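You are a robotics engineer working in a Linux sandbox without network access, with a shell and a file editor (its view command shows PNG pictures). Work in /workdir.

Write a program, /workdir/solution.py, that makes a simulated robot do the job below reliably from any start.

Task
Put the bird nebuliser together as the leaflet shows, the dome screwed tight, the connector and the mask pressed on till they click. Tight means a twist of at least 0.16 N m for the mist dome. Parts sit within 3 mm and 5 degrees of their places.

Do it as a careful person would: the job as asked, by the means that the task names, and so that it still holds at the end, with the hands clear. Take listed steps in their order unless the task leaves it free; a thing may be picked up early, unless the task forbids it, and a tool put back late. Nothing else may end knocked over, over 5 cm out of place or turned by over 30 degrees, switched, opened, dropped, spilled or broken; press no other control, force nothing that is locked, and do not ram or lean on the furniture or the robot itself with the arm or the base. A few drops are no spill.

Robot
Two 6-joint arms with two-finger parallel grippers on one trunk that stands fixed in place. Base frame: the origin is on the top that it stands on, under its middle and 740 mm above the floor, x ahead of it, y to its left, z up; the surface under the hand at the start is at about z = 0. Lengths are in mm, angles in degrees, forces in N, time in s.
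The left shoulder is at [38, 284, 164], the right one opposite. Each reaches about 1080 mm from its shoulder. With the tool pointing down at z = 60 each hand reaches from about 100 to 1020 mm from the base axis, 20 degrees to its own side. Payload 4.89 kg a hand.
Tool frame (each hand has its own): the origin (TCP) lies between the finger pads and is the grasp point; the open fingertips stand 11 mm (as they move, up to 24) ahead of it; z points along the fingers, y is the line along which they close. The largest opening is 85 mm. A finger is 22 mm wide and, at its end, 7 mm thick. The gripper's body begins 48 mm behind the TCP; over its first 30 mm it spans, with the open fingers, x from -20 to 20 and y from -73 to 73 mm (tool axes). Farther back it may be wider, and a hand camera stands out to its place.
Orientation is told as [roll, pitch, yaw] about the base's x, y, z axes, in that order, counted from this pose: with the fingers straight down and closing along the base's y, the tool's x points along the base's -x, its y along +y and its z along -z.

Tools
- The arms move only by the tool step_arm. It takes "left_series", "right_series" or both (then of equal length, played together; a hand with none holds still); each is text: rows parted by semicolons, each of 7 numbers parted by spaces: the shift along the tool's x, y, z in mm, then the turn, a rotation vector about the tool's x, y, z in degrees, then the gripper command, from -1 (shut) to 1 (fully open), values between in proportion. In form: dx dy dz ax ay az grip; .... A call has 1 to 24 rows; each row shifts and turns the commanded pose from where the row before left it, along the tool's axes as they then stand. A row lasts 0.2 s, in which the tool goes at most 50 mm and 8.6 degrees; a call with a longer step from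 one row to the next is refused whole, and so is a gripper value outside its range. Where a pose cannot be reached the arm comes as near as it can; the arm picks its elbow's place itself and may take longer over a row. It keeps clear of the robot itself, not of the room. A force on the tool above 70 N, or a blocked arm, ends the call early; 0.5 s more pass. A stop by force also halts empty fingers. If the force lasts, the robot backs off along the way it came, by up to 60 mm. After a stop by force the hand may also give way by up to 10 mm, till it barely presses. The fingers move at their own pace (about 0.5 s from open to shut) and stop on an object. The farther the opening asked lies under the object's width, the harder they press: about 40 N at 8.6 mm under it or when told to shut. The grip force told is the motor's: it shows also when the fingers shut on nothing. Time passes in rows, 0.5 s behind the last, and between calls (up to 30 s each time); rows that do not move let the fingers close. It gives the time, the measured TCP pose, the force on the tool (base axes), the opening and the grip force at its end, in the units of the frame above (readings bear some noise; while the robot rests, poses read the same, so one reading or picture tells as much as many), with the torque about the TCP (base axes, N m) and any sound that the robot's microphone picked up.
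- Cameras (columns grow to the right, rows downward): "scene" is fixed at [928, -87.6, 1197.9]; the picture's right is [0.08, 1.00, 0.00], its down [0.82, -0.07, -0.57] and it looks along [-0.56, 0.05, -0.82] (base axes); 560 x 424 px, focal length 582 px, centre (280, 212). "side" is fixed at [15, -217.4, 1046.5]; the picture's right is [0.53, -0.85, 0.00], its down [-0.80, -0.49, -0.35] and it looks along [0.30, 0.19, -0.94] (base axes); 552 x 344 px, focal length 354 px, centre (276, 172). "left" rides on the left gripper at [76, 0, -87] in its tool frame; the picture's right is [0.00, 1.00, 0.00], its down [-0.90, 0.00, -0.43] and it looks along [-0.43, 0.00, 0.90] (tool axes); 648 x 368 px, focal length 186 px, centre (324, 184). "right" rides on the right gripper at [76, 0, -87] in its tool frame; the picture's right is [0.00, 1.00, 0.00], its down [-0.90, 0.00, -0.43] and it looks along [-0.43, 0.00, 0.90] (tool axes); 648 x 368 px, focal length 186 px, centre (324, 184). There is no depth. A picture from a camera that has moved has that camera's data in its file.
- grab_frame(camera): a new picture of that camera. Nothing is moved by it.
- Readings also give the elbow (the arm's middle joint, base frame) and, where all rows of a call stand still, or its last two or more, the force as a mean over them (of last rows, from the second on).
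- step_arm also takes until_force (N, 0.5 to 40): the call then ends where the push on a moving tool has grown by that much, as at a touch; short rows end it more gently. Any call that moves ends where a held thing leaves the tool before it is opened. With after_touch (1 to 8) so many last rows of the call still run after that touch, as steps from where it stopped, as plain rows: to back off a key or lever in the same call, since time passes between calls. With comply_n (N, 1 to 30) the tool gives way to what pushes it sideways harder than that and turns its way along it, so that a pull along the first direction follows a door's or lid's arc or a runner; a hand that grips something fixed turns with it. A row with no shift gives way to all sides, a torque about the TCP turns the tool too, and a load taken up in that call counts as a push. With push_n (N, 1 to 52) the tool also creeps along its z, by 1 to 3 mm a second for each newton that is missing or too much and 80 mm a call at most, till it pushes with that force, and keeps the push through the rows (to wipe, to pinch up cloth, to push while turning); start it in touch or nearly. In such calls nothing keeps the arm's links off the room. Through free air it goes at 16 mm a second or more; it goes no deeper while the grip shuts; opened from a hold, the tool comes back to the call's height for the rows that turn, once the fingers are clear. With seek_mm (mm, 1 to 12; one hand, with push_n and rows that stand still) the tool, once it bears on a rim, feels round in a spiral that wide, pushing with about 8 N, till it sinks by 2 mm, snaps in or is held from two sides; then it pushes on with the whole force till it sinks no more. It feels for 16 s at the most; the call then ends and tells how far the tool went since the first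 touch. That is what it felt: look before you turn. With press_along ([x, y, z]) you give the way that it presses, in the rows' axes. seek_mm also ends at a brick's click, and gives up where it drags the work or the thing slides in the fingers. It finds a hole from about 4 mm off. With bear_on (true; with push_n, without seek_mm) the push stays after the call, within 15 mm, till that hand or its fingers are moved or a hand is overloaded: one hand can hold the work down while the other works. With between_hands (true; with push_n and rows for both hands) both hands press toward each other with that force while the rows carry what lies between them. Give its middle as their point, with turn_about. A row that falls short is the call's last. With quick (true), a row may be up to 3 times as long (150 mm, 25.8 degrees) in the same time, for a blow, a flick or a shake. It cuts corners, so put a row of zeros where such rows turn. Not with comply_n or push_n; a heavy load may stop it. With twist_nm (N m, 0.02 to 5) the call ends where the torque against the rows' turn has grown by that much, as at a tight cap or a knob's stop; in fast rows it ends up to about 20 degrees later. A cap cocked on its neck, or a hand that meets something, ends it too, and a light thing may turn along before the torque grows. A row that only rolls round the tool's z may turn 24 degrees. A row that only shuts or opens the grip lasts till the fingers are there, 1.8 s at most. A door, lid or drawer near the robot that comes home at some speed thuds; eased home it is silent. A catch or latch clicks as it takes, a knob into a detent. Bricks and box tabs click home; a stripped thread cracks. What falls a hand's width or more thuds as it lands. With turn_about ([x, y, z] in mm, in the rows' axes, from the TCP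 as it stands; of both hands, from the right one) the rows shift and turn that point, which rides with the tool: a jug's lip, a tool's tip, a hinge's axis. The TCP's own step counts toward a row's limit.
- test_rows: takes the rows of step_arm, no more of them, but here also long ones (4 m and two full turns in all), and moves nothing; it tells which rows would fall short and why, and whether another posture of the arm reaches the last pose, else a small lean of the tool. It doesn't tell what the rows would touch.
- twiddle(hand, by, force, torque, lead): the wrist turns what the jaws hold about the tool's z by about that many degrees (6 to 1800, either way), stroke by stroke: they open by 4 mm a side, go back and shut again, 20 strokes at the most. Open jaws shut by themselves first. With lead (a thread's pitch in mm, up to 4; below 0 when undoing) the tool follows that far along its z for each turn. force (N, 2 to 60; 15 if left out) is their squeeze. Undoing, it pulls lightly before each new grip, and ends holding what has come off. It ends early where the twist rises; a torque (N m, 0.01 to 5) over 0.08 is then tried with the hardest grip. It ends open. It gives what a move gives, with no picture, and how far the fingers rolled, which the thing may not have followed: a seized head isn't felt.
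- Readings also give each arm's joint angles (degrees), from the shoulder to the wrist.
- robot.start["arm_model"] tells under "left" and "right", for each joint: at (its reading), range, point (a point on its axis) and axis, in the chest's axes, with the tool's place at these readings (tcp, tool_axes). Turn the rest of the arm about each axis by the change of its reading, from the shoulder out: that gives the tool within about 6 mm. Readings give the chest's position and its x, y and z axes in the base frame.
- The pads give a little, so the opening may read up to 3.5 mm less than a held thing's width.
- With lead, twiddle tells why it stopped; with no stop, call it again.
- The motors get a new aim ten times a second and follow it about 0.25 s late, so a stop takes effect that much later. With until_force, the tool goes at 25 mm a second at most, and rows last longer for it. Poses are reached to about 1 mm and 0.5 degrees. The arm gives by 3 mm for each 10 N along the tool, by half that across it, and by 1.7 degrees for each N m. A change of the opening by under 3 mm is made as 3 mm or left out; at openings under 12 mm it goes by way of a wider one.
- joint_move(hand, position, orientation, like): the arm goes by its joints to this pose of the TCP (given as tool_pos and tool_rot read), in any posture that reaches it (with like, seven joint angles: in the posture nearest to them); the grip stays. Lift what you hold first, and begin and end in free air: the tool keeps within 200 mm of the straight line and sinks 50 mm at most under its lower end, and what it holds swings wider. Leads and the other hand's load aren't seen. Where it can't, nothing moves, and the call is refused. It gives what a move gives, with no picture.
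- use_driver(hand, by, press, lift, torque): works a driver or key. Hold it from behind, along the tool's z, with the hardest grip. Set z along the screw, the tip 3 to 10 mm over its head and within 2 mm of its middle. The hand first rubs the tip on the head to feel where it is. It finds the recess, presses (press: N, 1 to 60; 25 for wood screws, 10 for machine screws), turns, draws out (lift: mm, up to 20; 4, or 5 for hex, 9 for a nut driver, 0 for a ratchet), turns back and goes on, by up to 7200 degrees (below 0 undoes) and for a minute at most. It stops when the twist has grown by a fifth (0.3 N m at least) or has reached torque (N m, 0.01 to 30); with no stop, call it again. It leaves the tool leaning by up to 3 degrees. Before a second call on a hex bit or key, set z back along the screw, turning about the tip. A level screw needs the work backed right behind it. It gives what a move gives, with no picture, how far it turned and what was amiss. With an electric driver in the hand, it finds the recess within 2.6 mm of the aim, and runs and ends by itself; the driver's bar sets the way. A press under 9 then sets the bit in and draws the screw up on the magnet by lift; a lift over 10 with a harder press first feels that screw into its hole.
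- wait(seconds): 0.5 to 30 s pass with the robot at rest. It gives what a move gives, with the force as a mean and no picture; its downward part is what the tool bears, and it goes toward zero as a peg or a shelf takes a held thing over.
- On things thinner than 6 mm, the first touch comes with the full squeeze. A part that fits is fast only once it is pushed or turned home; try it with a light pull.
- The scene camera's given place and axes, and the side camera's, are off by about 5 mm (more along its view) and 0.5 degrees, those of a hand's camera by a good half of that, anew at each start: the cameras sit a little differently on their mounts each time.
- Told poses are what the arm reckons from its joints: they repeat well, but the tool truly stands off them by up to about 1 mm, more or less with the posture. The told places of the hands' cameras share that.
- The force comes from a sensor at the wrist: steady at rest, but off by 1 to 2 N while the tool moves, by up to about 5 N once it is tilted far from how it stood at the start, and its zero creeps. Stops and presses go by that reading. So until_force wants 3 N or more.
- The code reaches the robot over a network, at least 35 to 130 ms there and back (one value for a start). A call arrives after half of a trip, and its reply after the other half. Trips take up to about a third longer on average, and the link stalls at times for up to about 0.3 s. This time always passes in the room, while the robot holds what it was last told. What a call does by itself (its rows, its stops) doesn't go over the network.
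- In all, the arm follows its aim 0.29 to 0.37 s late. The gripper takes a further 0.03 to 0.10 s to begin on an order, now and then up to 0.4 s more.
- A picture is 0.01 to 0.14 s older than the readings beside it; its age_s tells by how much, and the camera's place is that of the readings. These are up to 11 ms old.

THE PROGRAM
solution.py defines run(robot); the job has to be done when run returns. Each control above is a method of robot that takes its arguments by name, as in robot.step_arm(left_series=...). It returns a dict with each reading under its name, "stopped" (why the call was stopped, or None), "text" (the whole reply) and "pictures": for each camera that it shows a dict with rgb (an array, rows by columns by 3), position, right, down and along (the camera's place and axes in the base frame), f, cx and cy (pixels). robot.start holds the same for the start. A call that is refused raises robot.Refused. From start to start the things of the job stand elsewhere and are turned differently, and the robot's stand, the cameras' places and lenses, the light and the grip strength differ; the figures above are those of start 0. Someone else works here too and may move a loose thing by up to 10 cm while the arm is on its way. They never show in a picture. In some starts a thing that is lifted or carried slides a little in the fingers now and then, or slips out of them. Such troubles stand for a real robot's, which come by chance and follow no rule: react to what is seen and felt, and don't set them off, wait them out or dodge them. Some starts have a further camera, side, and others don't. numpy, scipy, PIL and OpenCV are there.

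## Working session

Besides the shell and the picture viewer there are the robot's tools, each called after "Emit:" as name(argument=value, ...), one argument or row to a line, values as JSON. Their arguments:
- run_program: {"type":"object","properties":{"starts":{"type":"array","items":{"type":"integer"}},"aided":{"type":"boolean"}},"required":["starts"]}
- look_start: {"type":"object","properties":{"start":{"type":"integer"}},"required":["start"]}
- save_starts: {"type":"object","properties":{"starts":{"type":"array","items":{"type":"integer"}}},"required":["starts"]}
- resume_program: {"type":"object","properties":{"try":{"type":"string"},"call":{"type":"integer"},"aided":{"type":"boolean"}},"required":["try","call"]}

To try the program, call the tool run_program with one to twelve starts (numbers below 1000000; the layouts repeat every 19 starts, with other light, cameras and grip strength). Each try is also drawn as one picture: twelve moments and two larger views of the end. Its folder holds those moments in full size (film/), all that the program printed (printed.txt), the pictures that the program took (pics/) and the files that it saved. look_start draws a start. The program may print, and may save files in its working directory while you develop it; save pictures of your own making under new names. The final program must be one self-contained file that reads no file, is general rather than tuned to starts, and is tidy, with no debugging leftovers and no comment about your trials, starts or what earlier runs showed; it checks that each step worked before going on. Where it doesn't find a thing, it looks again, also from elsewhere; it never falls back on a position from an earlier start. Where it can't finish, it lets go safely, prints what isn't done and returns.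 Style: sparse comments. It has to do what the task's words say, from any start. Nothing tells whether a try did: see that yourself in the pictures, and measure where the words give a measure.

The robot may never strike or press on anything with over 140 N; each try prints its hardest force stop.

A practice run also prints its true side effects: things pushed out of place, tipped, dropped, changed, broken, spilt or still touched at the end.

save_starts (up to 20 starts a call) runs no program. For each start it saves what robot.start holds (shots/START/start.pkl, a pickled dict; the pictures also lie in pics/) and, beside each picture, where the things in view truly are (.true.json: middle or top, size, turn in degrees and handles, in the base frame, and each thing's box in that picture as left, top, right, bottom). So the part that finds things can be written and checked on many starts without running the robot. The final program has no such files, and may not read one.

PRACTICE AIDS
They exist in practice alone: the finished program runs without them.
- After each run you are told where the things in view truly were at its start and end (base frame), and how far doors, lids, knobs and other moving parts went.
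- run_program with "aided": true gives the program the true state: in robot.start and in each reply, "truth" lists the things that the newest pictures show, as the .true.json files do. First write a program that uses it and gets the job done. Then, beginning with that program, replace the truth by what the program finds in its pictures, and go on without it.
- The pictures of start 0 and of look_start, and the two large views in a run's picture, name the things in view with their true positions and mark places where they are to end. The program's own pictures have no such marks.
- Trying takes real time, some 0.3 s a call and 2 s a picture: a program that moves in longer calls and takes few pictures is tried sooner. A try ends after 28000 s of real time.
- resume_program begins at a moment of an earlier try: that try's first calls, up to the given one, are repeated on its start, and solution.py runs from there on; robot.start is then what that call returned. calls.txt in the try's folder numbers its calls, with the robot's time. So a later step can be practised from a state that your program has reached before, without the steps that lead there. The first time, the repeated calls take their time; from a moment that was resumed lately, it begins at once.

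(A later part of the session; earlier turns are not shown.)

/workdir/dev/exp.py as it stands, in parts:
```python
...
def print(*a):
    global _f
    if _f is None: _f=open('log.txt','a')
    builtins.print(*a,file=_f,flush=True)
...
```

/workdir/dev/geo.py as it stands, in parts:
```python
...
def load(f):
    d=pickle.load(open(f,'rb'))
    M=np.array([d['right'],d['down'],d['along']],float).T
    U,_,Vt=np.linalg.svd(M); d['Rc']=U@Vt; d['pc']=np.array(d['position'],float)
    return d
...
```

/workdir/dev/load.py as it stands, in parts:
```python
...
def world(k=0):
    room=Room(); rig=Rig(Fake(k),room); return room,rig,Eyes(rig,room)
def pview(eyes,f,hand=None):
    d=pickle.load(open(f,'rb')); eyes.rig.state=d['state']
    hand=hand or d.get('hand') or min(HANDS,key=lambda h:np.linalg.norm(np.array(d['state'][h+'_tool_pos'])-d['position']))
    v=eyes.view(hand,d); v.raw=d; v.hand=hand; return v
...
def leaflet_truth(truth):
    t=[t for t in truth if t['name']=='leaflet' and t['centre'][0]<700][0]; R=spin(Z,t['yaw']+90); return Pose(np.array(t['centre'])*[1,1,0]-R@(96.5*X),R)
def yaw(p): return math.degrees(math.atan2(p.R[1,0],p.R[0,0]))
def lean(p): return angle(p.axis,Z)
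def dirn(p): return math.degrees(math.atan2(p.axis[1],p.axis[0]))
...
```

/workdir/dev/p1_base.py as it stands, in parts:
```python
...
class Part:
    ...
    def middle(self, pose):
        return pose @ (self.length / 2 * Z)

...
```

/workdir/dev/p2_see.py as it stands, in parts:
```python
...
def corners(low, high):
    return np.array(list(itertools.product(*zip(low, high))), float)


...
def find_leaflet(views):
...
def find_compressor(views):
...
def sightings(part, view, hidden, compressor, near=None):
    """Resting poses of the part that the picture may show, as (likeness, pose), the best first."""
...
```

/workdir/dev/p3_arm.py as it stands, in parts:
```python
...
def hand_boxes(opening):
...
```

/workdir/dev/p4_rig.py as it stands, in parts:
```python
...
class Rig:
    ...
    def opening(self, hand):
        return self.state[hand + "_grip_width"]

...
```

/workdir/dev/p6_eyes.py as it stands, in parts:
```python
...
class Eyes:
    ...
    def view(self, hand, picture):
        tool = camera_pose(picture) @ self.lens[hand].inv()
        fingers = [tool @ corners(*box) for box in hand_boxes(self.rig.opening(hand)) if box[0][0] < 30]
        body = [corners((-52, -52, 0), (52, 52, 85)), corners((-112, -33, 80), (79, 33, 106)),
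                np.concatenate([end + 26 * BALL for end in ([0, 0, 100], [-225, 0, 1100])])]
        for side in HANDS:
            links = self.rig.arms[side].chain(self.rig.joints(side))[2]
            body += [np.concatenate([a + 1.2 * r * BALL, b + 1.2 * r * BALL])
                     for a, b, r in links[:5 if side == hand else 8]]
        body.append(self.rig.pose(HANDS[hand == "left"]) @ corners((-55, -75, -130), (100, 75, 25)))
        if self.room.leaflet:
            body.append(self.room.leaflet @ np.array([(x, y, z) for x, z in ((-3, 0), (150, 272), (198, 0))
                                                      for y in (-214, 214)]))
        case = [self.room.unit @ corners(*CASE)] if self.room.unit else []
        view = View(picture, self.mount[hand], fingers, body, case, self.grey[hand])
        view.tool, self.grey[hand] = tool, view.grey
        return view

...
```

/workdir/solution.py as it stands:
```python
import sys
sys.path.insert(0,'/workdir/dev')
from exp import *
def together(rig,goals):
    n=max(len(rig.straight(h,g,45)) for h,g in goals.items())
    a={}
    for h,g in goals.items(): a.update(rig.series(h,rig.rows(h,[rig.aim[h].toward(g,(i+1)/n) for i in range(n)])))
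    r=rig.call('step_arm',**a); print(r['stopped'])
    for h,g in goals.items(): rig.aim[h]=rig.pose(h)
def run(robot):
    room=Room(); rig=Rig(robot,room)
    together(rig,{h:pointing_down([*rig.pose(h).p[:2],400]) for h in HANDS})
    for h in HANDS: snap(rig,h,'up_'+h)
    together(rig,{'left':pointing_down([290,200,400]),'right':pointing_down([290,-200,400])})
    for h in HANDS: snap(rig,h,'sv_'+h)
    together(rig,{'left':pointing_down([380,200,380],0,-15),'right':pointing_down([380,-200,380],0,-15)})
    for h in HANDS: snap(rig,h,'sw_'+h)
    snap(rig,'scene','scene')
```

View /workdir/tmp/a.png

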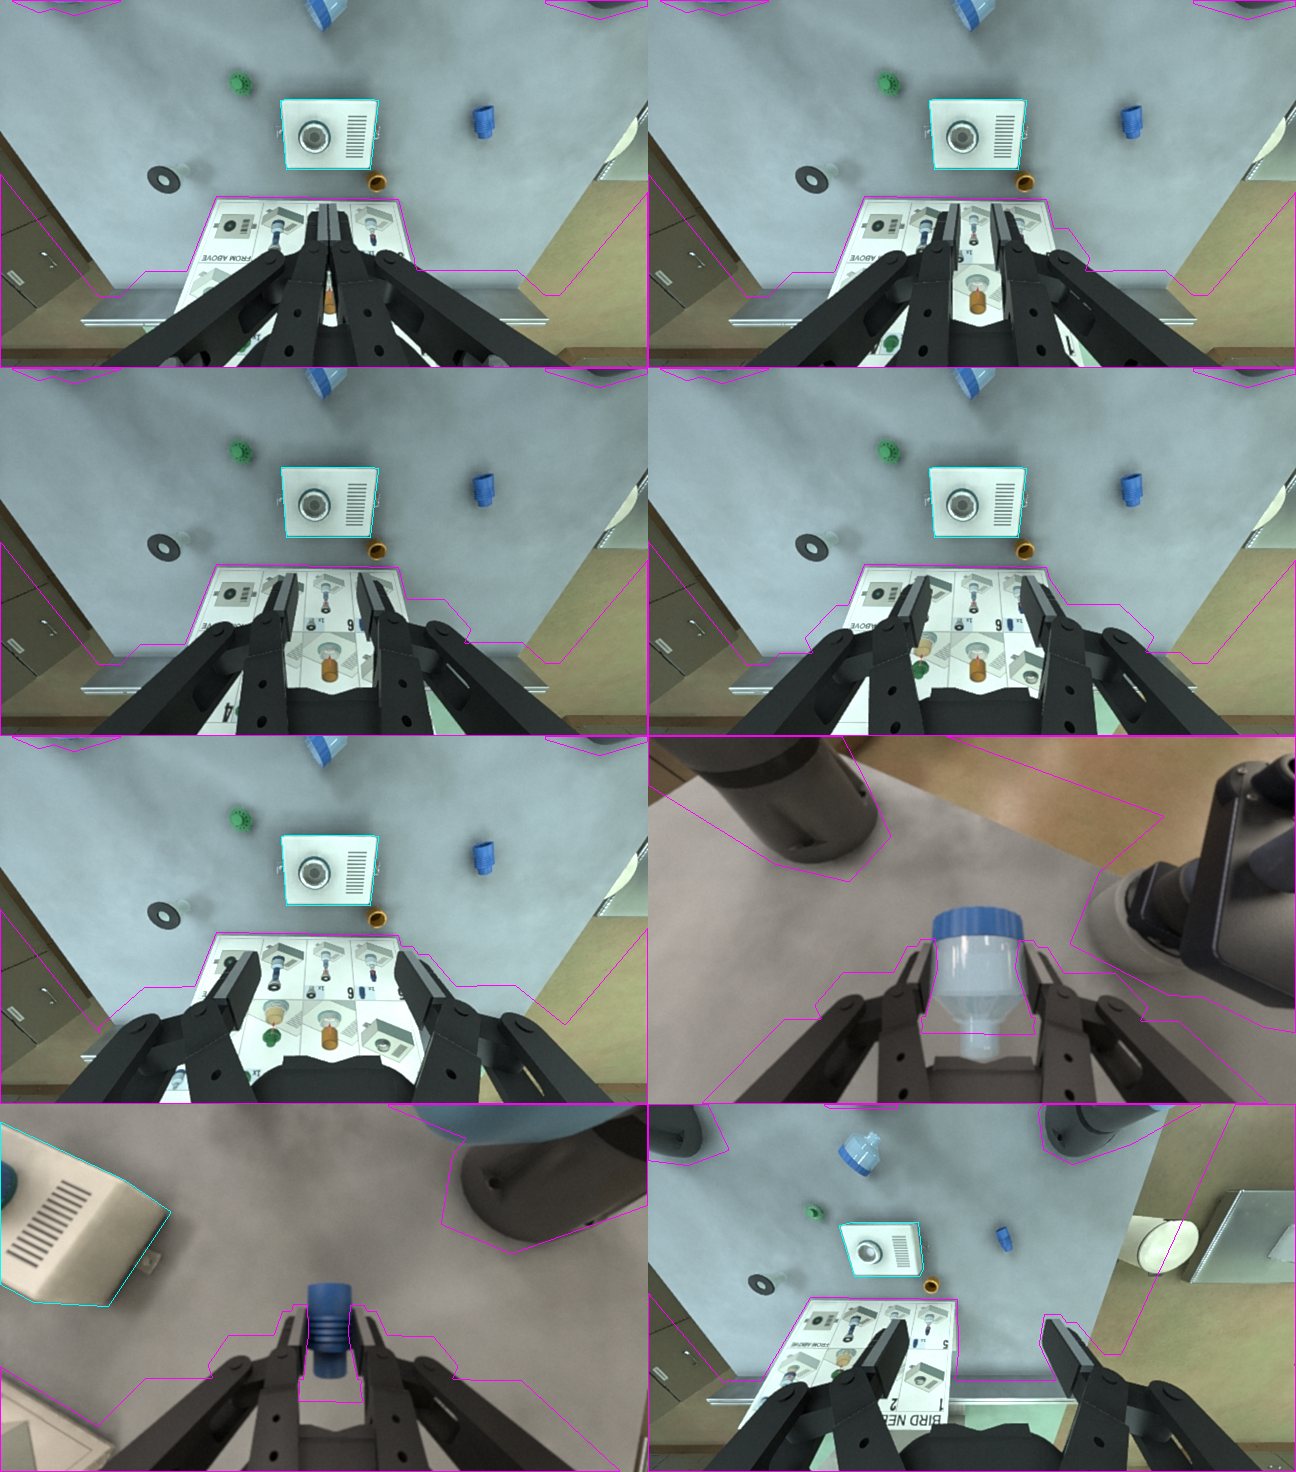

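```bash
cd /workdir; python3 - <<'E'
s=open('dev/p6_eyes.py').read()
s=s.replace('''        fingers = [tool @ corners(*box) for box in hand_boxes(self.rig.opening(hand)) if box[0][0] < 30]
''','''        boxes = [((-20, -38, -104), (20, 38, -57))] + hand_boxes(self.rig.opening(hand))[4:]
        fingers = [tool @ corners(*box) for box in boxes]
''')
open('dev/p6_eyes.py','w').write(s)
E
cat > tmp/t2.py <<'E'
exec(open('/workdir/dev/load.py').read())
for k in map(int,sys.argv[1:]):
    room,rig,eyes=world(k); D=glob.glob(f'/workdir/runs/01[78]_start{k}')[0]
    V={n+h[0]:pview(eyes,f'{D}/{n}_{h}.pkl',h) for n in('up','sv','sw') for h in HANDS}
    truth=sum((v.raw['truth'] for v in V.values()),[]); L=leaflet_truth(truth); s='%2d'%k
    import builtins
    bp=best_place; sc=[]
    def best_place(*a): r=bp(*a); sc.append(r[1]); return r
    for vs in (('svl','svr'),('swl','swr')):
        t=time.time(); p=find_leaflet([V[n] for n in vs]); s+=' leaf %s %.1f sc %.2f t%.1f'%((p.p-L.p)[:2],yaw(p)-yaw(L),sc[-1],time.time()-t) if p else ' NONE %.2f'%sc[-1]
    room.leaflet=p
    t=time.time(); u=room.unit=find_compressor([V['svl'],V['svr']]); s+=' unit %s %.1f sc %.2f t%.1f'%(u.p[:2],yaw(u),sc[-1],time.time()-t); best_place=bp
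    print(s)
    for h in HANDS:
        v=pview(eyes,f'{D}/sv_{h}.pkl',h); s='    '; t=time.time(); hid=v.hidden
        for part in PARTS:
            S=sightings(part,v,hid,u); tt=[t for t in truth if t['name']==part.name][0]
            if not S: s+=' | %s none'%part.name[-4:]; continue
            e=np.linalg.norm(part.middle(S[0][1])[:2]-tt['centre'][:2]); other=[x for x,p in S if np.linalg.norm(part.middle(p)[:2]-tt['centre'][:2])>40]
            s+=' | %s %.2f e%.0f l%.0f'%(part.name[-4:],S[0][0],e,lean(S[0][1]))+(' d%.0f'%((dirn(S[0][1])-tt['yaw']+180)%360-180) if tt['tilt'] else '')+(' (%.2f)'%other[0] if other else '')
        print(s,'t%.1f'%(time.time()-t))
E
(python3 tmp/t2.py 0 1 2 3 4 5 6 7 8 9 > tmp/o1 2>&1 & python3 tmp/t2.py 10 11 12 13 14 15 16 17 18 > tmp/o2 2>&1; wait); cat tmp/o1 tmp/o2
```

```text
 0 leaf [-1.46  0.09] 1.0 sc 0.57 t0.2 leaf [-2.01 -0.96] 0.4 sc 1.18 t0.2 unit [328. -40.] 0.0 sc 1.31 t0.5
     |  cup 0.94 e1 l90 | ffle 0.83 e6 l126 | dome 0.97 e3 l90 d1 (0.79) | ctor 0.94 e1 l90 d5 (0.72) | mask 0.91 e3 l0 (0.77) t0.4
     |  cup 0.94 e9 l90 | ffle 0.97 e10 l126 | dome 0.97 e7 l90 d1 (0.75) | ctor 0.92 e10 l90 d-175 (0.73) | mask 0.84 e37 l76 (0.66) t0.4
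 1 leaf [-4.56  1.13] 0.2 sc 0.92 t0.1 leaf [-4.56  1.13] 0.2 sc 1.51 t0.1 unit [328.    61.67] 1.8 sc 1.38 t0.4
     |  cup 0.92 e3 l90 | ffle 0.92 e5 l126 | dome 0.95 e1 l90 d-4 (0.80) | ctor 0.93 e1 l90 d6 (0.68) | mask 0.95 e49 l76 (0.95) t0.6
     |  cup 0.89 e3 l90 | ffle 0.98 e3 l126 | dome 0.96 e2 l90 d-4 (0.74) | ctor 0.93 e1 l90 d6 (0.72) | mask 0.96 e2 l0 (0.66) t0.6
 2 leaf [-4.22 -1.95] 0.6 sc 0.77 t0.1 leaf [-2.27 -0.05] -1.2 sc 1.54 t0.1 unit [326.53 -41.47] 0.0 sc 1.40 t0.4
     |  cup 0.92 e3 l90 | ffle 0.88 e8 l126 | dome 0.93 e3 l90 d2 (0.81) | ctor 0.96 e4 l90 d-2 (0.73) | mask 0.97 e3 l0 (0.95) t0.5
     |  cup 0.86 e5 l90 | ffle 0.96 e7 l126 | dome 0.97 e4 l90 d2 (0.88) | ctor 0.92 e5 l90 d-2 (0.81) | mask 0.92 e4 l0 (0.83) t0.4
 3 leaf [-0.92  0.85] -0.1 sc 0.78 t0.1 leaf [0.13 2.07] -0.7 sc 1.72 t0.1 unit [278.53  60.2 ] 0.0 sc 1.44 t0.4
     |  cup 0.91 e3 l90 | ffle 0.81 e13 l126 | dome 0.93 e10 l90 d10 (0.80) | ctor 0.93 e3 l90 d-4 (0.74) | mask 0.91 e8 l0 (0.86) t1.0
     |  cup 0.91 e5 l90 | ffle 0.97 e3 l126 | dome 0.92 e7 l90 d10 (0.74) | ctor 0.92 e4 l90 d-4 (0.76) | mask 0.96 e5 l0 (0.75) t0.7
 4 NONE 0.45 leaf [-3.82  3.23] 0.0 sc 0.93 t0.1 unit [328.   8.] 0.0 sc 1.26 t0.4
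     |  cup 0.92 e3 l90 (0.22) | ffle 0.75 e2 l126 (0.64) | dome 0.94 e8 l90 d-4 (0.83) | ctor 0.96 e6 l90 d-2 (0.66) | mask 0.96 e6 l0 (0.94) t0.8
     |  cup 0.91 e5 l90 | ffle 0.96 e5 l126 | dome 0.96 e5 l90 d-4 (0.81) | ctor 0.96 e5 l90 d-2 (0.76) | mask 0.96 e4 l0 (0.74) t0.4
 5 leaf [-0.89 -1.26] 0.9 sc 0.75 t0.1 leaf [ 1.06 -0.04] 0.3 sc 1.33 t0.1 unit [330.73  60.2 ] 0.0 sc 1.44 t0.4
     |  cup 0.93 e2 l90 | ffle 0.90 e7 l126 | dome 0.95 e1 l90 d-11 (0.79) | ctor 0.96 e1 l90 d2 (0.69) | mask 0.97 e2 l0 d-98 (0.84) t0.5
     |  cup 0.90 e6 l90 | ffle 0.98 e3 l0 | dome 0.94 e5 l90 d-11 (0.78) | ctor 0.97 e6 l90 d2 (0.69) | mask 0.97 e5 l0 d-98 (0.72) t0.4
 6 leaf [2.99 0.18] 0.8 sc 0.74 t0.1 leaf [2.99 0.18] 0.8 sc 1.35 t0.2 unit [230.53   9.47] -1.8 sc 1.40 t0.5
     |  cup 0.93 e7 l180 (0.27) | ffle 0.87 e11 l126 | dome 0.96 e10 l90 d-8 (0.80) | ctor 0.93 e8 l90 d-172 (0.69) | mask 0.94 e10 l0 (0.94) t0.9
     |  cup 0.94 e6 l90 | ffle 0.97 e2 l126 | dome 0.94 e4 l90 d-8 (0.80) | ctor 0.94 e2 l90 d-172 (0.71) | mask 0.97 e1 l0 (0.71) t0.5
 7 leaf [-0.79  1.32] 1.0 sc 0.65 t0.1 leaf [-3.24  2.54] -0.1 sc 1.28 t0.1 unit [275.8  -38.74] 0.0 sc 1.37 t0.4
     |  cup 0.93 e5 l90 | ffle 0.98 e5 l0 | dome 0.97 e5 l90 d-3 (0.79) | ctor 0.92 e4 l90 d-8 (0.77) | mask 0.96 e6 l0 (0.92) t0.5
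     |  cup 0.88 e4 l90 | ffle 0.96 e5 l0 | dome 0.92 e5 l90 d-3 (0.80) | ctor 0.92 e5 l90 d-8 (0.63) | mask 0.98 e4 l0 (0.79) t0.4
 8 leaf [-1.01 -1.68] -0.1 sc 0.76 t0.1 leaf [-1.01  0.59] -0.1 sc 0.84 t0.1 unit [329.47  60.2 ] 0.0 sc 1.40 t0.4
     |  cup 0.92 e2 l90 | ffle 0.92 e6 l126 | dome 0.97 e0 l90 d0 (0.80) | ctor 0.96 e3 l90 d-3 (0.72) | mask 0.91 e4 l0 (0.79) t0.6
     |  cup 0.93 e4 l90 | ffle 0.96 e4 l126 | dome 0.95 e2 l90 d0 (0.78) | ctor 0.94 e2 l90 d-3 (0.64) | mask 0.90 e7 l0 (0.69) t0.4
 9 leaf [-1.19  1.04] 1.4 sc 0.94 t0.1 leaf [-2.24  2.27] 1.4 sc 1.43 t0.1 unit [277.27  10.73] 0.0 sc 1.40 t0.4
     |  cup 0.93 e4 l180 (0.19) | ffle 0.87 e7 l126 | dome 0.95 e3 l90 d-7 (0.79) | ctor 0.93 e2 l90 d-175 (0.66) | mask 0.83 e1 l0 (0.71) t0.8
     |  cup 0.94 e4 l90 | ffle 0.97 e3 l126 | dome 0.93 e6 l90 d-7 (0.80) | ctor 0.96 e8 l90 d5 (0.79) | mask 0.94 e2 l0 (0.89) t0.6
10 leaf [-3.94  0.02] -0.9 sc 0.76 t0.1 leaf [-5.16  0.57] -0.9 sc 1.38 t0.1 unit [326.53  10.94] 0.0 sc 1.47 t0.4
     |  cup 0.93 e4 l90 (0.31) | ffle 0.98 e2 l0 | dome 0.96 e5 l90 d-7 (0.80) | ctor 0.97 e3 l90 d0 (0.74) | mask 0.94 e3 l0 (0.83) t0.8
     |  cup 0.94 e6 l90 | ffle 0.98 e1 l0 | dome 0.95 e4 l90 d-7 (0.80) | ctor 0.95 e1 l90 d0 (0.74) | mask 0.97 e4 l0 (0.68) t0.6
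11 leaf [-1.74 -3.4 ] -0.1 sc 0.79 t0.1 leaf [ 0.54 -1.13] -0.7 sc 1.40 t0.1 unit [226.33  56.  ] 0.0 sc 1.42 t0.4
     |  cup 0.94 e2 l90 | ffle 0.95 e1 l0 | dome 0.97 e1 l90 d-1 (0.81) | ctor 0.94 e2 l90 d9 (0.75) | mask 0.94 e0 l0 (0.86) t0.7
     |  cup 0.94 e14 l90 | ffle 0.98 e4 l0 | dome 0.95 e6 l90 d-1 (0.74) | ctor 0.94 e10 l90 d9 (0.68) | mask 0.96 e7 l0 (0.67) t0.6
12 leaf [-1.24 -1.91] 0.5 sc 0.83 t0.1 leaf [-1.24 -1.91] 0.4 sc 1.55 t0.1 unit [330.94 109.67] 0.0 sc 1.39 t0.4
     |  cup 0.93 e2 l90 | ffle 0.86 e4 l126 | dome 0.97 e4 l90 d-3 (0.79) | ctor 0.95 e6 l90 d-6 (0.77) | mask 0.95 e48 l76 (0.95) t0.4
     |  cup 0.94 e3 l90 | ffle 0.89 e2 l126 | dome 0.96 e5 l90 d-3 (0.73) | ctor 0.96 e2 l90 d-6 (0.75) | mask 0.96 e1 l0 (0.83) t0.6
13 leaf [-0.06  2.13] -0.7 sc 1.21 t0.1 leaf [-0.06  2.13] -0.1 sc 1.57 t0.1 unit [227.8  -38.53] -1.8 sc 1.43 t0.4
     |  cup 0.76 e4 l90 | ffle 0.94 e6 l0 | dome 0.94 e8 l90 d9 (0.79) | ctor 0.93 e1 l90 d-170 (0.64) | mask 0.93 e3 l0 (0.87) t0.7
     |  cup 0.91 e4 l90 | ffle 0.97 e2 l126 | dome 0.94 e3 l90 d9 (0.79) | ctor 0.92 e4 l90 d10 (0.76) | mask 0.95 e3 l0 (0.75) t0.7
14 leaf [-3.03 -2.91] -0.4 sc 0.78 t0.1 leaf [-1.3  -0.46] 0.1 sc 1.19 t0.1 unit [328.   60.2] 0.0 sc 1.37 t0.4
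     |  cup 0.93 e3 l90 | ffle 0.99 e3 l0 | dome 0.96 e2 l90 d-7 (0.80) | ctor 0.93 e0 l90 d-6 (0.62) | mask 0.96 e5 l0 (0.94) t0.7
     |  cup 0.93 e2 l90 | ffle 0.98 e1 l0 | dome 0.95 e5 l90 d-7 (0.76) | ctor 0.94 e2 l90 d-6 (0.69) | mask 0.97 e1 l0 (0.78) t0.5
15 NONE 0.49 leaf [0.28 2.46] 0.3 sc 0.72 t0.1 unit [326.53  57.26] 0.0 sc 1.24 t0.4
     |  cup 0.93 e3 l90 | ffle 0.87 e12 l126 | dome 0.95 e6 l90 d-5 (0.80) | ctor 0.93 e3 l90 d9 (0.68) | mask 0.96 e5 l0 (0.89) t0.6
     |  cup 0.89 e11 l90 | ffle 0.97 e4 l126 | dome 0.95 e9 l90 d-5 (0.78) | ctor 0.92 e7 l90 d9 (0.72) | mask 0.96 e40 l76 (0.67) t0.4
16 leaf [-5.79 -1.63] -0.8 sc 0.75 t0.1 leaf [-3.51 -1.46] 0.4 sc 1.58 t0.1 unit [227.8   10.94] 0.0 sc 1.41 t0.4
     |  cup 0.84 e5 l90 (0.28) | ffle 0.97 e6 l0 | dome 0.97 e5 l90 d3 (0.79) | ctor 0.93 e7 l90 d-4 (0.61) | mask 0.94 e6 l0 (0.82) t0.7
     |  cup 0.93 e2 l90 | ffle 0.98 e3 l0 | dome 0.96 e2 l90 d3 (0.72) | ctor 0.90 e3 l90 d-4 (0.76) | mask 0.93 e3 l0 (0.73) t0.6
17 leaf [-0.27  2.5 ] -0.0 sc 0.97 t0.1 leaf [-1.    3.73] -0.0 sc 1.78 t0.1 unit [229.27  12.2 ] 0.0 sc 1.51 t0.4
     |  cup 0.95 e4 l180 (0.27) | ffle 0.99 e3 l0 | dome 0.96 e4 l90 d4 (0.78) | ctor 0.93 e4 l90 d7 (0.72) | mask 0.96 e4 l0 (0.93) t1.1
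     |  cup 0.96 e5 l180 | ffle 0.99 e3 l0 | dome 0.95 e3 l90 d4 (0.77) | ctor 0.94 e5 l90 d7 (0.76) | mask 0.97 e2 l0 (0.69) t0.6
18 leaf [-6.22  0.24] 0.3 sc 0.73 t0.1 leaf [-9.72  0.24] 1.4 sc 1.05 t0.1 unit [323.8  -37.06] 0.0 sc 1.34 t0.4
     |  cup 0.93 e6 l180 | ffle 0.95 e6 l0 | dome 0.96 e6 l90 d5 (0.80) | ctor 0.92 e7 l90 d-9 (0.75) | mask 0.90 e4 l0 (0.76) t0.5
     |  cup 0.95 e7 l90 | ffle 0.96 e7 l0 | dome 0.97 e5 l90 d5 (0.78) | ctor 0.94 e8 l90 d-9 (0.78) | mask 0.93 e8 l0 (0.68) t0.5
```

```bash
cd /workdir; cat runs/013_start0/log.txt | cut -c1-330; echo; cat runs/016_start0/log.txt | cut -c1-330; echo; cat runs/012_start0/log.txt | cut -c1-300; sed -n 1,40p runs/012_start0/solution.py; cat runs/015_start0/log.txt | cut -c1-260; sed -n 1,40p runs/015_start0/solution.py
```

```text
 [327.3, -39.5, 99.7] [-0.2, 0.2, -0.2] F [0.6, 1.0, 0.3] T [-0.12, 0.11, -0.03] w 75.2 0.0  
tw [328.1, -39.6, 97.3] [-0.2, -0.1, -89.9] F [0.26, 0.48, 0.3] T [-0.07, 0.05, -0.01] w 70.3 0.1  {'fingers rolled': 270.0, 'strokes': 3}
([328.0, -40.0, 97.0], 'tilt', 0, 'yaw', -36.0, [60.0, 134.0])
  [-0.07, 0.05, -0.01]
right_grip_width: 70.3
right_gripper_force: 0.1
right_joint angles: [38.1, 5.7, 0.0, 123.4, 128.9, 90.0, 128.0]
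right_elbow: [89.0, -389.0, 587.1]
chest position: [-0.1, 0.0, 164.0]
chest axes: [[1.0, 0.0, 0.0], [0.0, 1.0, 0.0], [0.0, 0.0, 1.0]]
fingers rolled: 270.0
strokes: 3
tw [327.7, -40.0, 95.1] [0.9, 0.0, 0.3] F [-0.35, 0.87, 0.13] T [-0.11, -0.05, -0.01] w 70.3 0.1  {'fingers rolled': 270.0, 'strokes': 3}
([328.0, -40.0, 95.0], 'tilt', 0, 'yaw', 54.0, [58.0, 132.0])
tw [329.0, -40.4, 93.3] [0.7, 0.8, -90.0] F [-0.2, 0.7, 0.25] T [-0.04, 0.01, -0.03] w 70.3 0.0  {'fingers rolled': 270.0, 'strokes': 3}
([328.0, -40.0, 93.0], 'tilt', 0, 'yaw', 144.0, [56.0, 130.0])
tw [328.3, -39.9, 91.4] [-0.1, -1.0, 3.0] F [0.22, 0.38, 0.46] T [-0.06, 0.08, -0.02] w 70.3 0.2 the twist at the wrist rose to the torque asked for {'fingers rolled': 222.0, 'strokes': 4}
([328.0, -40.0, 91.0], 'tilt', 0, 'yaw', -124.0, [54.0, 128.0])
tw [328.3, -39.9, 91.9] [-0.1, -1.0, 0.7] F [-0.41, 0.36, 0.32] T [-0.05, 0.0, -0.01] w 70.0 0.1 the twist at the wrist rose to the torque asked for {'fingers rolled': 1.0, 'strokes': 2}
([328.0, -40.0, 91.0], 'tilt', 0, 'yaw', -126.0, [54.0, 128.0])
tw [328.6, -39.8, 92.4] [0.0, -1.0, -1.9] F [0.27, 0.14, 0.66] T [0.01, 0.03, -0.02] w 70.0 0.0 the twist at the wrist rose to the torque asked for {'fingers rolled': 1.0, 'strokes': 2}
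([328.0, -40.0, 91.0], 'tilt', 0, 'yaw', -126.0, [54.0, 128.0])
tw [328.4, -39.8, 92.8] [-0.1, -0.9, -4.9] F [-0.63, 0.3, 0.0] T [-0.02, -0.06, -0.03] w 70.0 0.0 the twist at the wrist rose to the torque asked for {'fingers rolled': 0.0, 'strokes': 2}
([328.0, -40.0, 91.0], 'tilt', 0, 'yaw', -127.0, [54.0, 128.0])
tw [328.9, -39.7, 93.1] [-0.2, -1.0, -6.5] F [-0.2, 0.56, 0.29] T [-0.08, -0.02, -0.04] w 69.6 0.1 the twist at the wrist rose to the torque asked for {'fingers rolled': 1.0, 'strokes': 2}
([328.0, -40.0, 91.0], 'tilt', 0, 'yaw', -126.0, [54.0, 128.0])

tw 0.3 [326.7, -39.7, 91.8] [-0.1, 0.1, -6.5] F [-0.38, 0.28, 0.51] T [-0.01, -0.01, -0.02] w 69.6 0.1 the twist at the wrist rose to the torque asked for {'fingers rolled': 1.0, 'strokes': 2}
([328.0, -40.0, 91.0], 'tilt', 0, 'yaw', -127.0, [54.0, 128.0])
tw 0.35 [327.6, -39.8, 91.9] [-0.1, 0.2, -9.8] F [0.13, 0.82, 0.32] T [-0.13, 0.02, -0.02] w 69.6 0.1 the twist at the wrist rose to the torque asked for {'fingers rolled': 1.0, 'strokes': 2}
([328.0, -40.0, 91.0], 'tilt', 0, 'yaw', -127.0, [54.0, 128.0])
tw 0.4 [327.8, -39.8, 92.2] [-0.1, 0.3, -13.9] F [-0.48, 1.31, 0.25] T [-0.16, -0.06, -0.02] w 70.7 0.1 the twist at the wrist rose to the torque asked for {'fingers rolled': 1.0, 'strokes': 2}
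([328.0, -40.0, 91.0], 'tilt', 0, 'yaw', -127.0, [54.0, 128.0])
tw 0.5 [328.5, -40.0, 92.7] [-0.1, 0.4, -17.8] F [0.05, 0.79, 0.6] T [-0.09, -0.04, -0.02] w 70.7 0.1 the twist at the wrist rose to the torque asked for {'fingers rolled': 0.0, 'strokes': 2}
([328.0, -40.0, 91.0], 'tilt', 0, 'yaw', -125.0, [54.0, 128.0])
tw 0.6 [328.7, -40.6, 93.4] [0.0, 0.3, -25.1] F [0.32, -0.2, 0.14] T [0.04, 0.01, -0.01] w 71.0 0.0 the twist at the wrist rose to the torque asked for {'fingers rolled': 6.0, 'strokes': 2}
([328.0, -40.0, 91.0], 'tilt', 0, 'yaw', -126.0, [54.0, 128.0])
tw 0.8 [328.4, -40.1, 93.4] [-0.1, 0.5, -33.0] F [0.14, 1.02, 0.52] T [-0.09, 0.02, -0.01] w 70.0 0.1 the twist at the wrist rose to the torque asked for {'fingers rolled': 6.0, 'strokes': 2}
([328.0, -40.0, 91.0], 'tilt', 0, 'yaw', -124.0, [54.0, 128.0])
tw 1.0 [328.2, -40.2, 93.8] [-0.2, 0.5, -37.7] F [-0.13, 0.53, 0.2] T [-0.03, -0.02, 0.0] w 70.7 0.0 the twist at the wrist rose to the torque asked for {'fingers rolled': 5.0, 'strokes': 2}
([328.0, -40.0, 91.0], 'tilt', 0, 'yaw', -125.0, [54.0, 128.0])
tw 1.3 [327.6, -40.2, 94.3] [-0.3, 0.4, -51.4] F [-0.47, 1.28, 0.73] T [-0.12, -0.03, -0.02] w 70.7 0.0 the twist at the wrist rose to the torque asked for {'fingers rolled': 7.0, 'strokes': 2}
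([328.0, -40.0, 91.0], 'tilt', 0, 'yaw', -126.0, [54.0, 128.0])

plan 4.2 right False [-0.16  0.2  -0.97] [ 131. -125.   40.] [ 0.22  0.13 -0.97]
grip [133.5, -21.9, 40.6] [0.1, -14.8, 129.0] F [0.74, 1.09, 0.87] T [-0.17, 0.07, 0.01] w 56.7 39.7  
([127.0, -14.0, 83.0], 'tilt', 90, 'yaw', -13.0, [54.0, 112.0])
put 0.5 [131.8, -124.7, 40.8] [0.2, -14.9, 30.0] F [0.3, 1.1, 0.0] T [-0.12, 0.0, -0.05] w 56.7 39.5 UF 
([142.0, -123.0, 29.0], 'tilt', 90, 'yaw', -60.0, [-3.0, 60.0])
plan 1.1 right True [-0.61 -0.35 -0.71] [323. -44.  86.] [ 0.5   0.5  -0.71]
grip [139.4, -124.5, 35.4] [-0.1, 44.9, 29.7] F [1.61, 0.48, 1.84] T [0.07, 0.06, -0.02] w 56.3 39.2  
([142.0, -123.0, 83.0], 'tilt', 90, 'yaw', -56.0, [52.0, 115.0])
([328.0, -40.0, 149.0], 'tilt', 0, 'yaw', -128.0, [112.0, 186.0])
 [323.2, -44.7, 146.3] [0.6, -45.2, 44.5] F [0.02, 1.39, -1.94] T [-0.02, -0.16, -0.1] w 56.3 39.5  
down 62.6 [323.0, -45.1, 96.6] [0.5, -45.3, 44.5] F [4.3, 2.1, -11.6] T [-0.06, -0.2, -0.05] w 56.3 38.7 UF 
([328.0, -40.0, 100.0], 'tilt', 0, 'yaw', -128.0, [62.0, 137.0])
down 62.6 [323.0, -45.0, 96.6] [0.4, -45.3, 44.6] F [-1.6, -3.7, -5.6] T [-0.36, 0.14, -0.07] w 56.3 39.3 UF 
([328.0, -40.0, 100.0], 'tilt', 0, 'yaw', -128.0, [63.0, 137.0])
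open [323.1, -45.0, 96.6] [0.3, -45.4, 44.6] F [0.43, 1.31, -1.61] T [0.0, -0.12, -0.07] w 75.2 0.1  
([328.0, -40.0, 100.0], 'tilt', 0, 'yaw', -127.0, [63.0, 137.0])
([328.0, -40.0, 100.0], 'tilt', 0, 'yaw', -127.0, [63.0, 137.0])
import sys
sys.path.insert(0,'/workdir/dev')
from exp import *
def run(robot):
    room,rig,pl=setup(robot); part=DOME; name=part.name
    while True:
        m,held=take(rig,room,pl,part)
        if m.seats: break
        put(rig,room,part,m,held)
    h=m.hand; room.unit=upright(NECK[h]); N=NECK[h]
    T=pl.seat_release(h,part,held,m.width)[1]
    rig.travel(h,T.shifted(60*Z)); rig.hold_still(h); print(tr(snap(rig,h,'over')[name])); rep(rig,h)
    snap(rig,'scene','sc')
    rig.slide(h,T.shifted(-5*Z),step=3,until_force=4); rep(rig,h,'down %.1f'%(rig.pose(h).p[2]-T.p[2]+52)); print(tr(snap(rig,h,'in')[name]))
    rig.slide(h,T.shifted(-5*Z),step=3,until_force=12); rep(rig,h,'down %.1f'%(rig.pose(h).p[2]-T.p[2]+52)); print(tr(snap(rig,h,'in')[name]))
    rig.set_fingers(h,75); rep(rig,h,'open'); rig.load[h]=np.zeros((0,3)); rig.slide(h,rig.pose(h).shifted(-60*T.axis)); print(tr(snap(rig,h,'done')[name]))
    room.fitted[part]=upright(N+62*Z)
    rig.travel(h,pointing_down(N+[0,0,180])); print(tr(snap(rig,h,'done2')[name]))
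plan 1.8 right True [ 0.  0. -1.] [328. -40. 216.] [ 0.  0. -1.]
grip [411.3, -329.6, 62.8] [0.0, -0.1, 0.0] F [0.09, 0.76, 1.15] T [-0.11, 0.02, 0.0] w 57.7 39.8  
([409.0, -330.0, 84.0], 'tilt', 0, 'yaw', -117.0, [54.0, 113.0])
([327.0, -40.0, 222.0], 'tilt', 0, 'yaw', -72.0, [193.0, 252.0])
 [327.4, -39.1, 255.5] [-0.1, -0.3, 45.3] F [0.2, 0.26, 0.35] T [-0.01, 0.03, 0.0] w 57.7 39.4  
off 3 167.2 [328.0, -35.7, 230.0] [-0.1, -0.1, 45.2] F [-0.5, 0.9, 0.7] T [-0.06, -0.08, -0.02] w 57.7 40.1 UF 
([327.0, -37.0, 197.0], 'tilt', 1, 'yaw', -72.0, [167.0, 227.0])
off 2 164.8 [329.5, -37.0, 227.6] [-0.2, 0.0, 44.7] F [0.7, -0.2, -0.1] T [-0.17, 0.03, 0.0] w 57.7 39.9 UF 
([328.0, -39.0, 194.0], 'tilt', 2, 'yaw', -72.0, [164.0, 225.0])
off 1 158.8 [328.9, -37.2, 221.6] [-0.3, -0.1, 45.2] F [1.4, -0.4, 0.1] T [-0.13, -0.02, -0.01] w 57.7 39.6 UF 
([328.0, -39.0, 188.0], 'tilt', 2, 'yaw', -72.0, [158.0, 219.0])
off 0 153.9 [328.5, -38.2, 216.7] [0.3, -0.2, 45.2] F [1.2, 1.1, 1.9] T [-0.11, 0.02, 0.0] w 57.7 39.5 UF 
([327.0, -39.0, 183.0], 'tilt', 1, 'yaw', -72.0, [153.0, 214.0])
push 6 153.5 [328.7, -38.0, 216.3] [0.3, -0.3, 45.2] F [0.55, 0.66, 4.76] T [-0.04, -0.03, -0.01] w 57.7 39.6  
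([328.0, -39.0, 183.0], 'tilt', 1, 'yaw', -72.0, [153.0, 213.0])
push 12 152.8 [328.4, -37.7, 215.6] [0.0, -0.4, 45.2] F [1.15, 0.55, 8.98] T [-0.23, -0.07, 0.0] w 57.7 39.7  
([328.0, -39.0, 183.0], 'tilt', 1, 'yaw', -72.0, [153.0, 213.0])
push 20 152.4 [329.1, -38.0, 215.2] [0.1, -0.4, 45.2] F [0.42, -0.06, 17.53] T [-0.21, 0.01, 0.02] w 57.7 39.8  
([328.0, -39.0, 182.0], 'tilt', 1, 'yaw', -72.0, [152.0, 212.0])
push 30 151.1 [329.4, -38.0, 213.9] [0.2, -0.6, 45.2] F [-1.36, -2.85, 26.38] T [-0.16, -0.01, -0.03] w 57.7 39.5  {'heard': 'snap'}
([328.0, -39.0, 181.0], 'tilt', 1, 'yaw', -72.0, [151.0, 211.0])
push 40 144.9 [329.5, -37.7, 207.7] [0.2, -0.4, 44.9] F [-1.1, -2.34, 28.85] T [-0.12, 0.02, -0.09] w 57.7 39.9  
([328.0, -39.0, 181.0], 'tilt', 1, 'yaw', -72.0, [151.0, 211.0])
open [329.5, -37.8, 207.6] [0.2, -0.4, 44.9] F [0.02, 0.85, 0.86] T [-0.14, 0.0, -0.01] w 75.9 0.0  
([328.0, -40.0, 181.0], 'tilt', 0, 'yaw', -72.0, [152.0, 211.0])
import sys
sys.path.insert(0,'/workdir/dev')
from exp import *
def run(robot):
    room,rig,pl=setup(robot)
    part=MASK; name=part.name
    while True:
        m,held=take(rig,room,pl,part)
        if m.seats: break
        put(rig,room,part,m,held)
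    h=m.hand; room.unit=upright(NECK[h]); N=NECK[h]
    T=pl.seat_release(h,part,held,m.width)[1]
    rig.travel(h,T.shifted(40*Z)); rig.hold_still(h); print(tr(snap(rig,h,'over')[name])); rep(rig,h)
    for off in (3,2,1,0):
        rig.slide(h,T.shifted(20*Z+off*Y)); rig.slide(h,T.shifted(off*Y-5*Z),step=2,until_force=4); rep(rig,h,'off %d %.1f'%(off,rig.pose(h).p[2]-T.p[2]+154)); print(tr(snap(rig,h,'x')[name])); 
        if off: rig.slide(h,T.shifted(20*Z+off*Y))
    for f in (6,12,20,30,40):
        rig.hold_still(h,3,push_n=f,press_along=(rig.pose(h).R.T@-Z).tolist()); rep(rig,h,'push %d %.1f'%(f,rig.pose(h).p[2]-T.p[2]+154)); print(tr(snap(rig,h,'in%d'%f)[name]))
    rig.set_fingers(h,76); rep(rig,h,'open'); rig.load[h]=np.zeros((0,3)); rig.slide(h,rig.pose(h).shifted(-60*T.axis)); print(tr(snap(rig,h,'done')[name]))
    snap(rig,'scene','sc')
```

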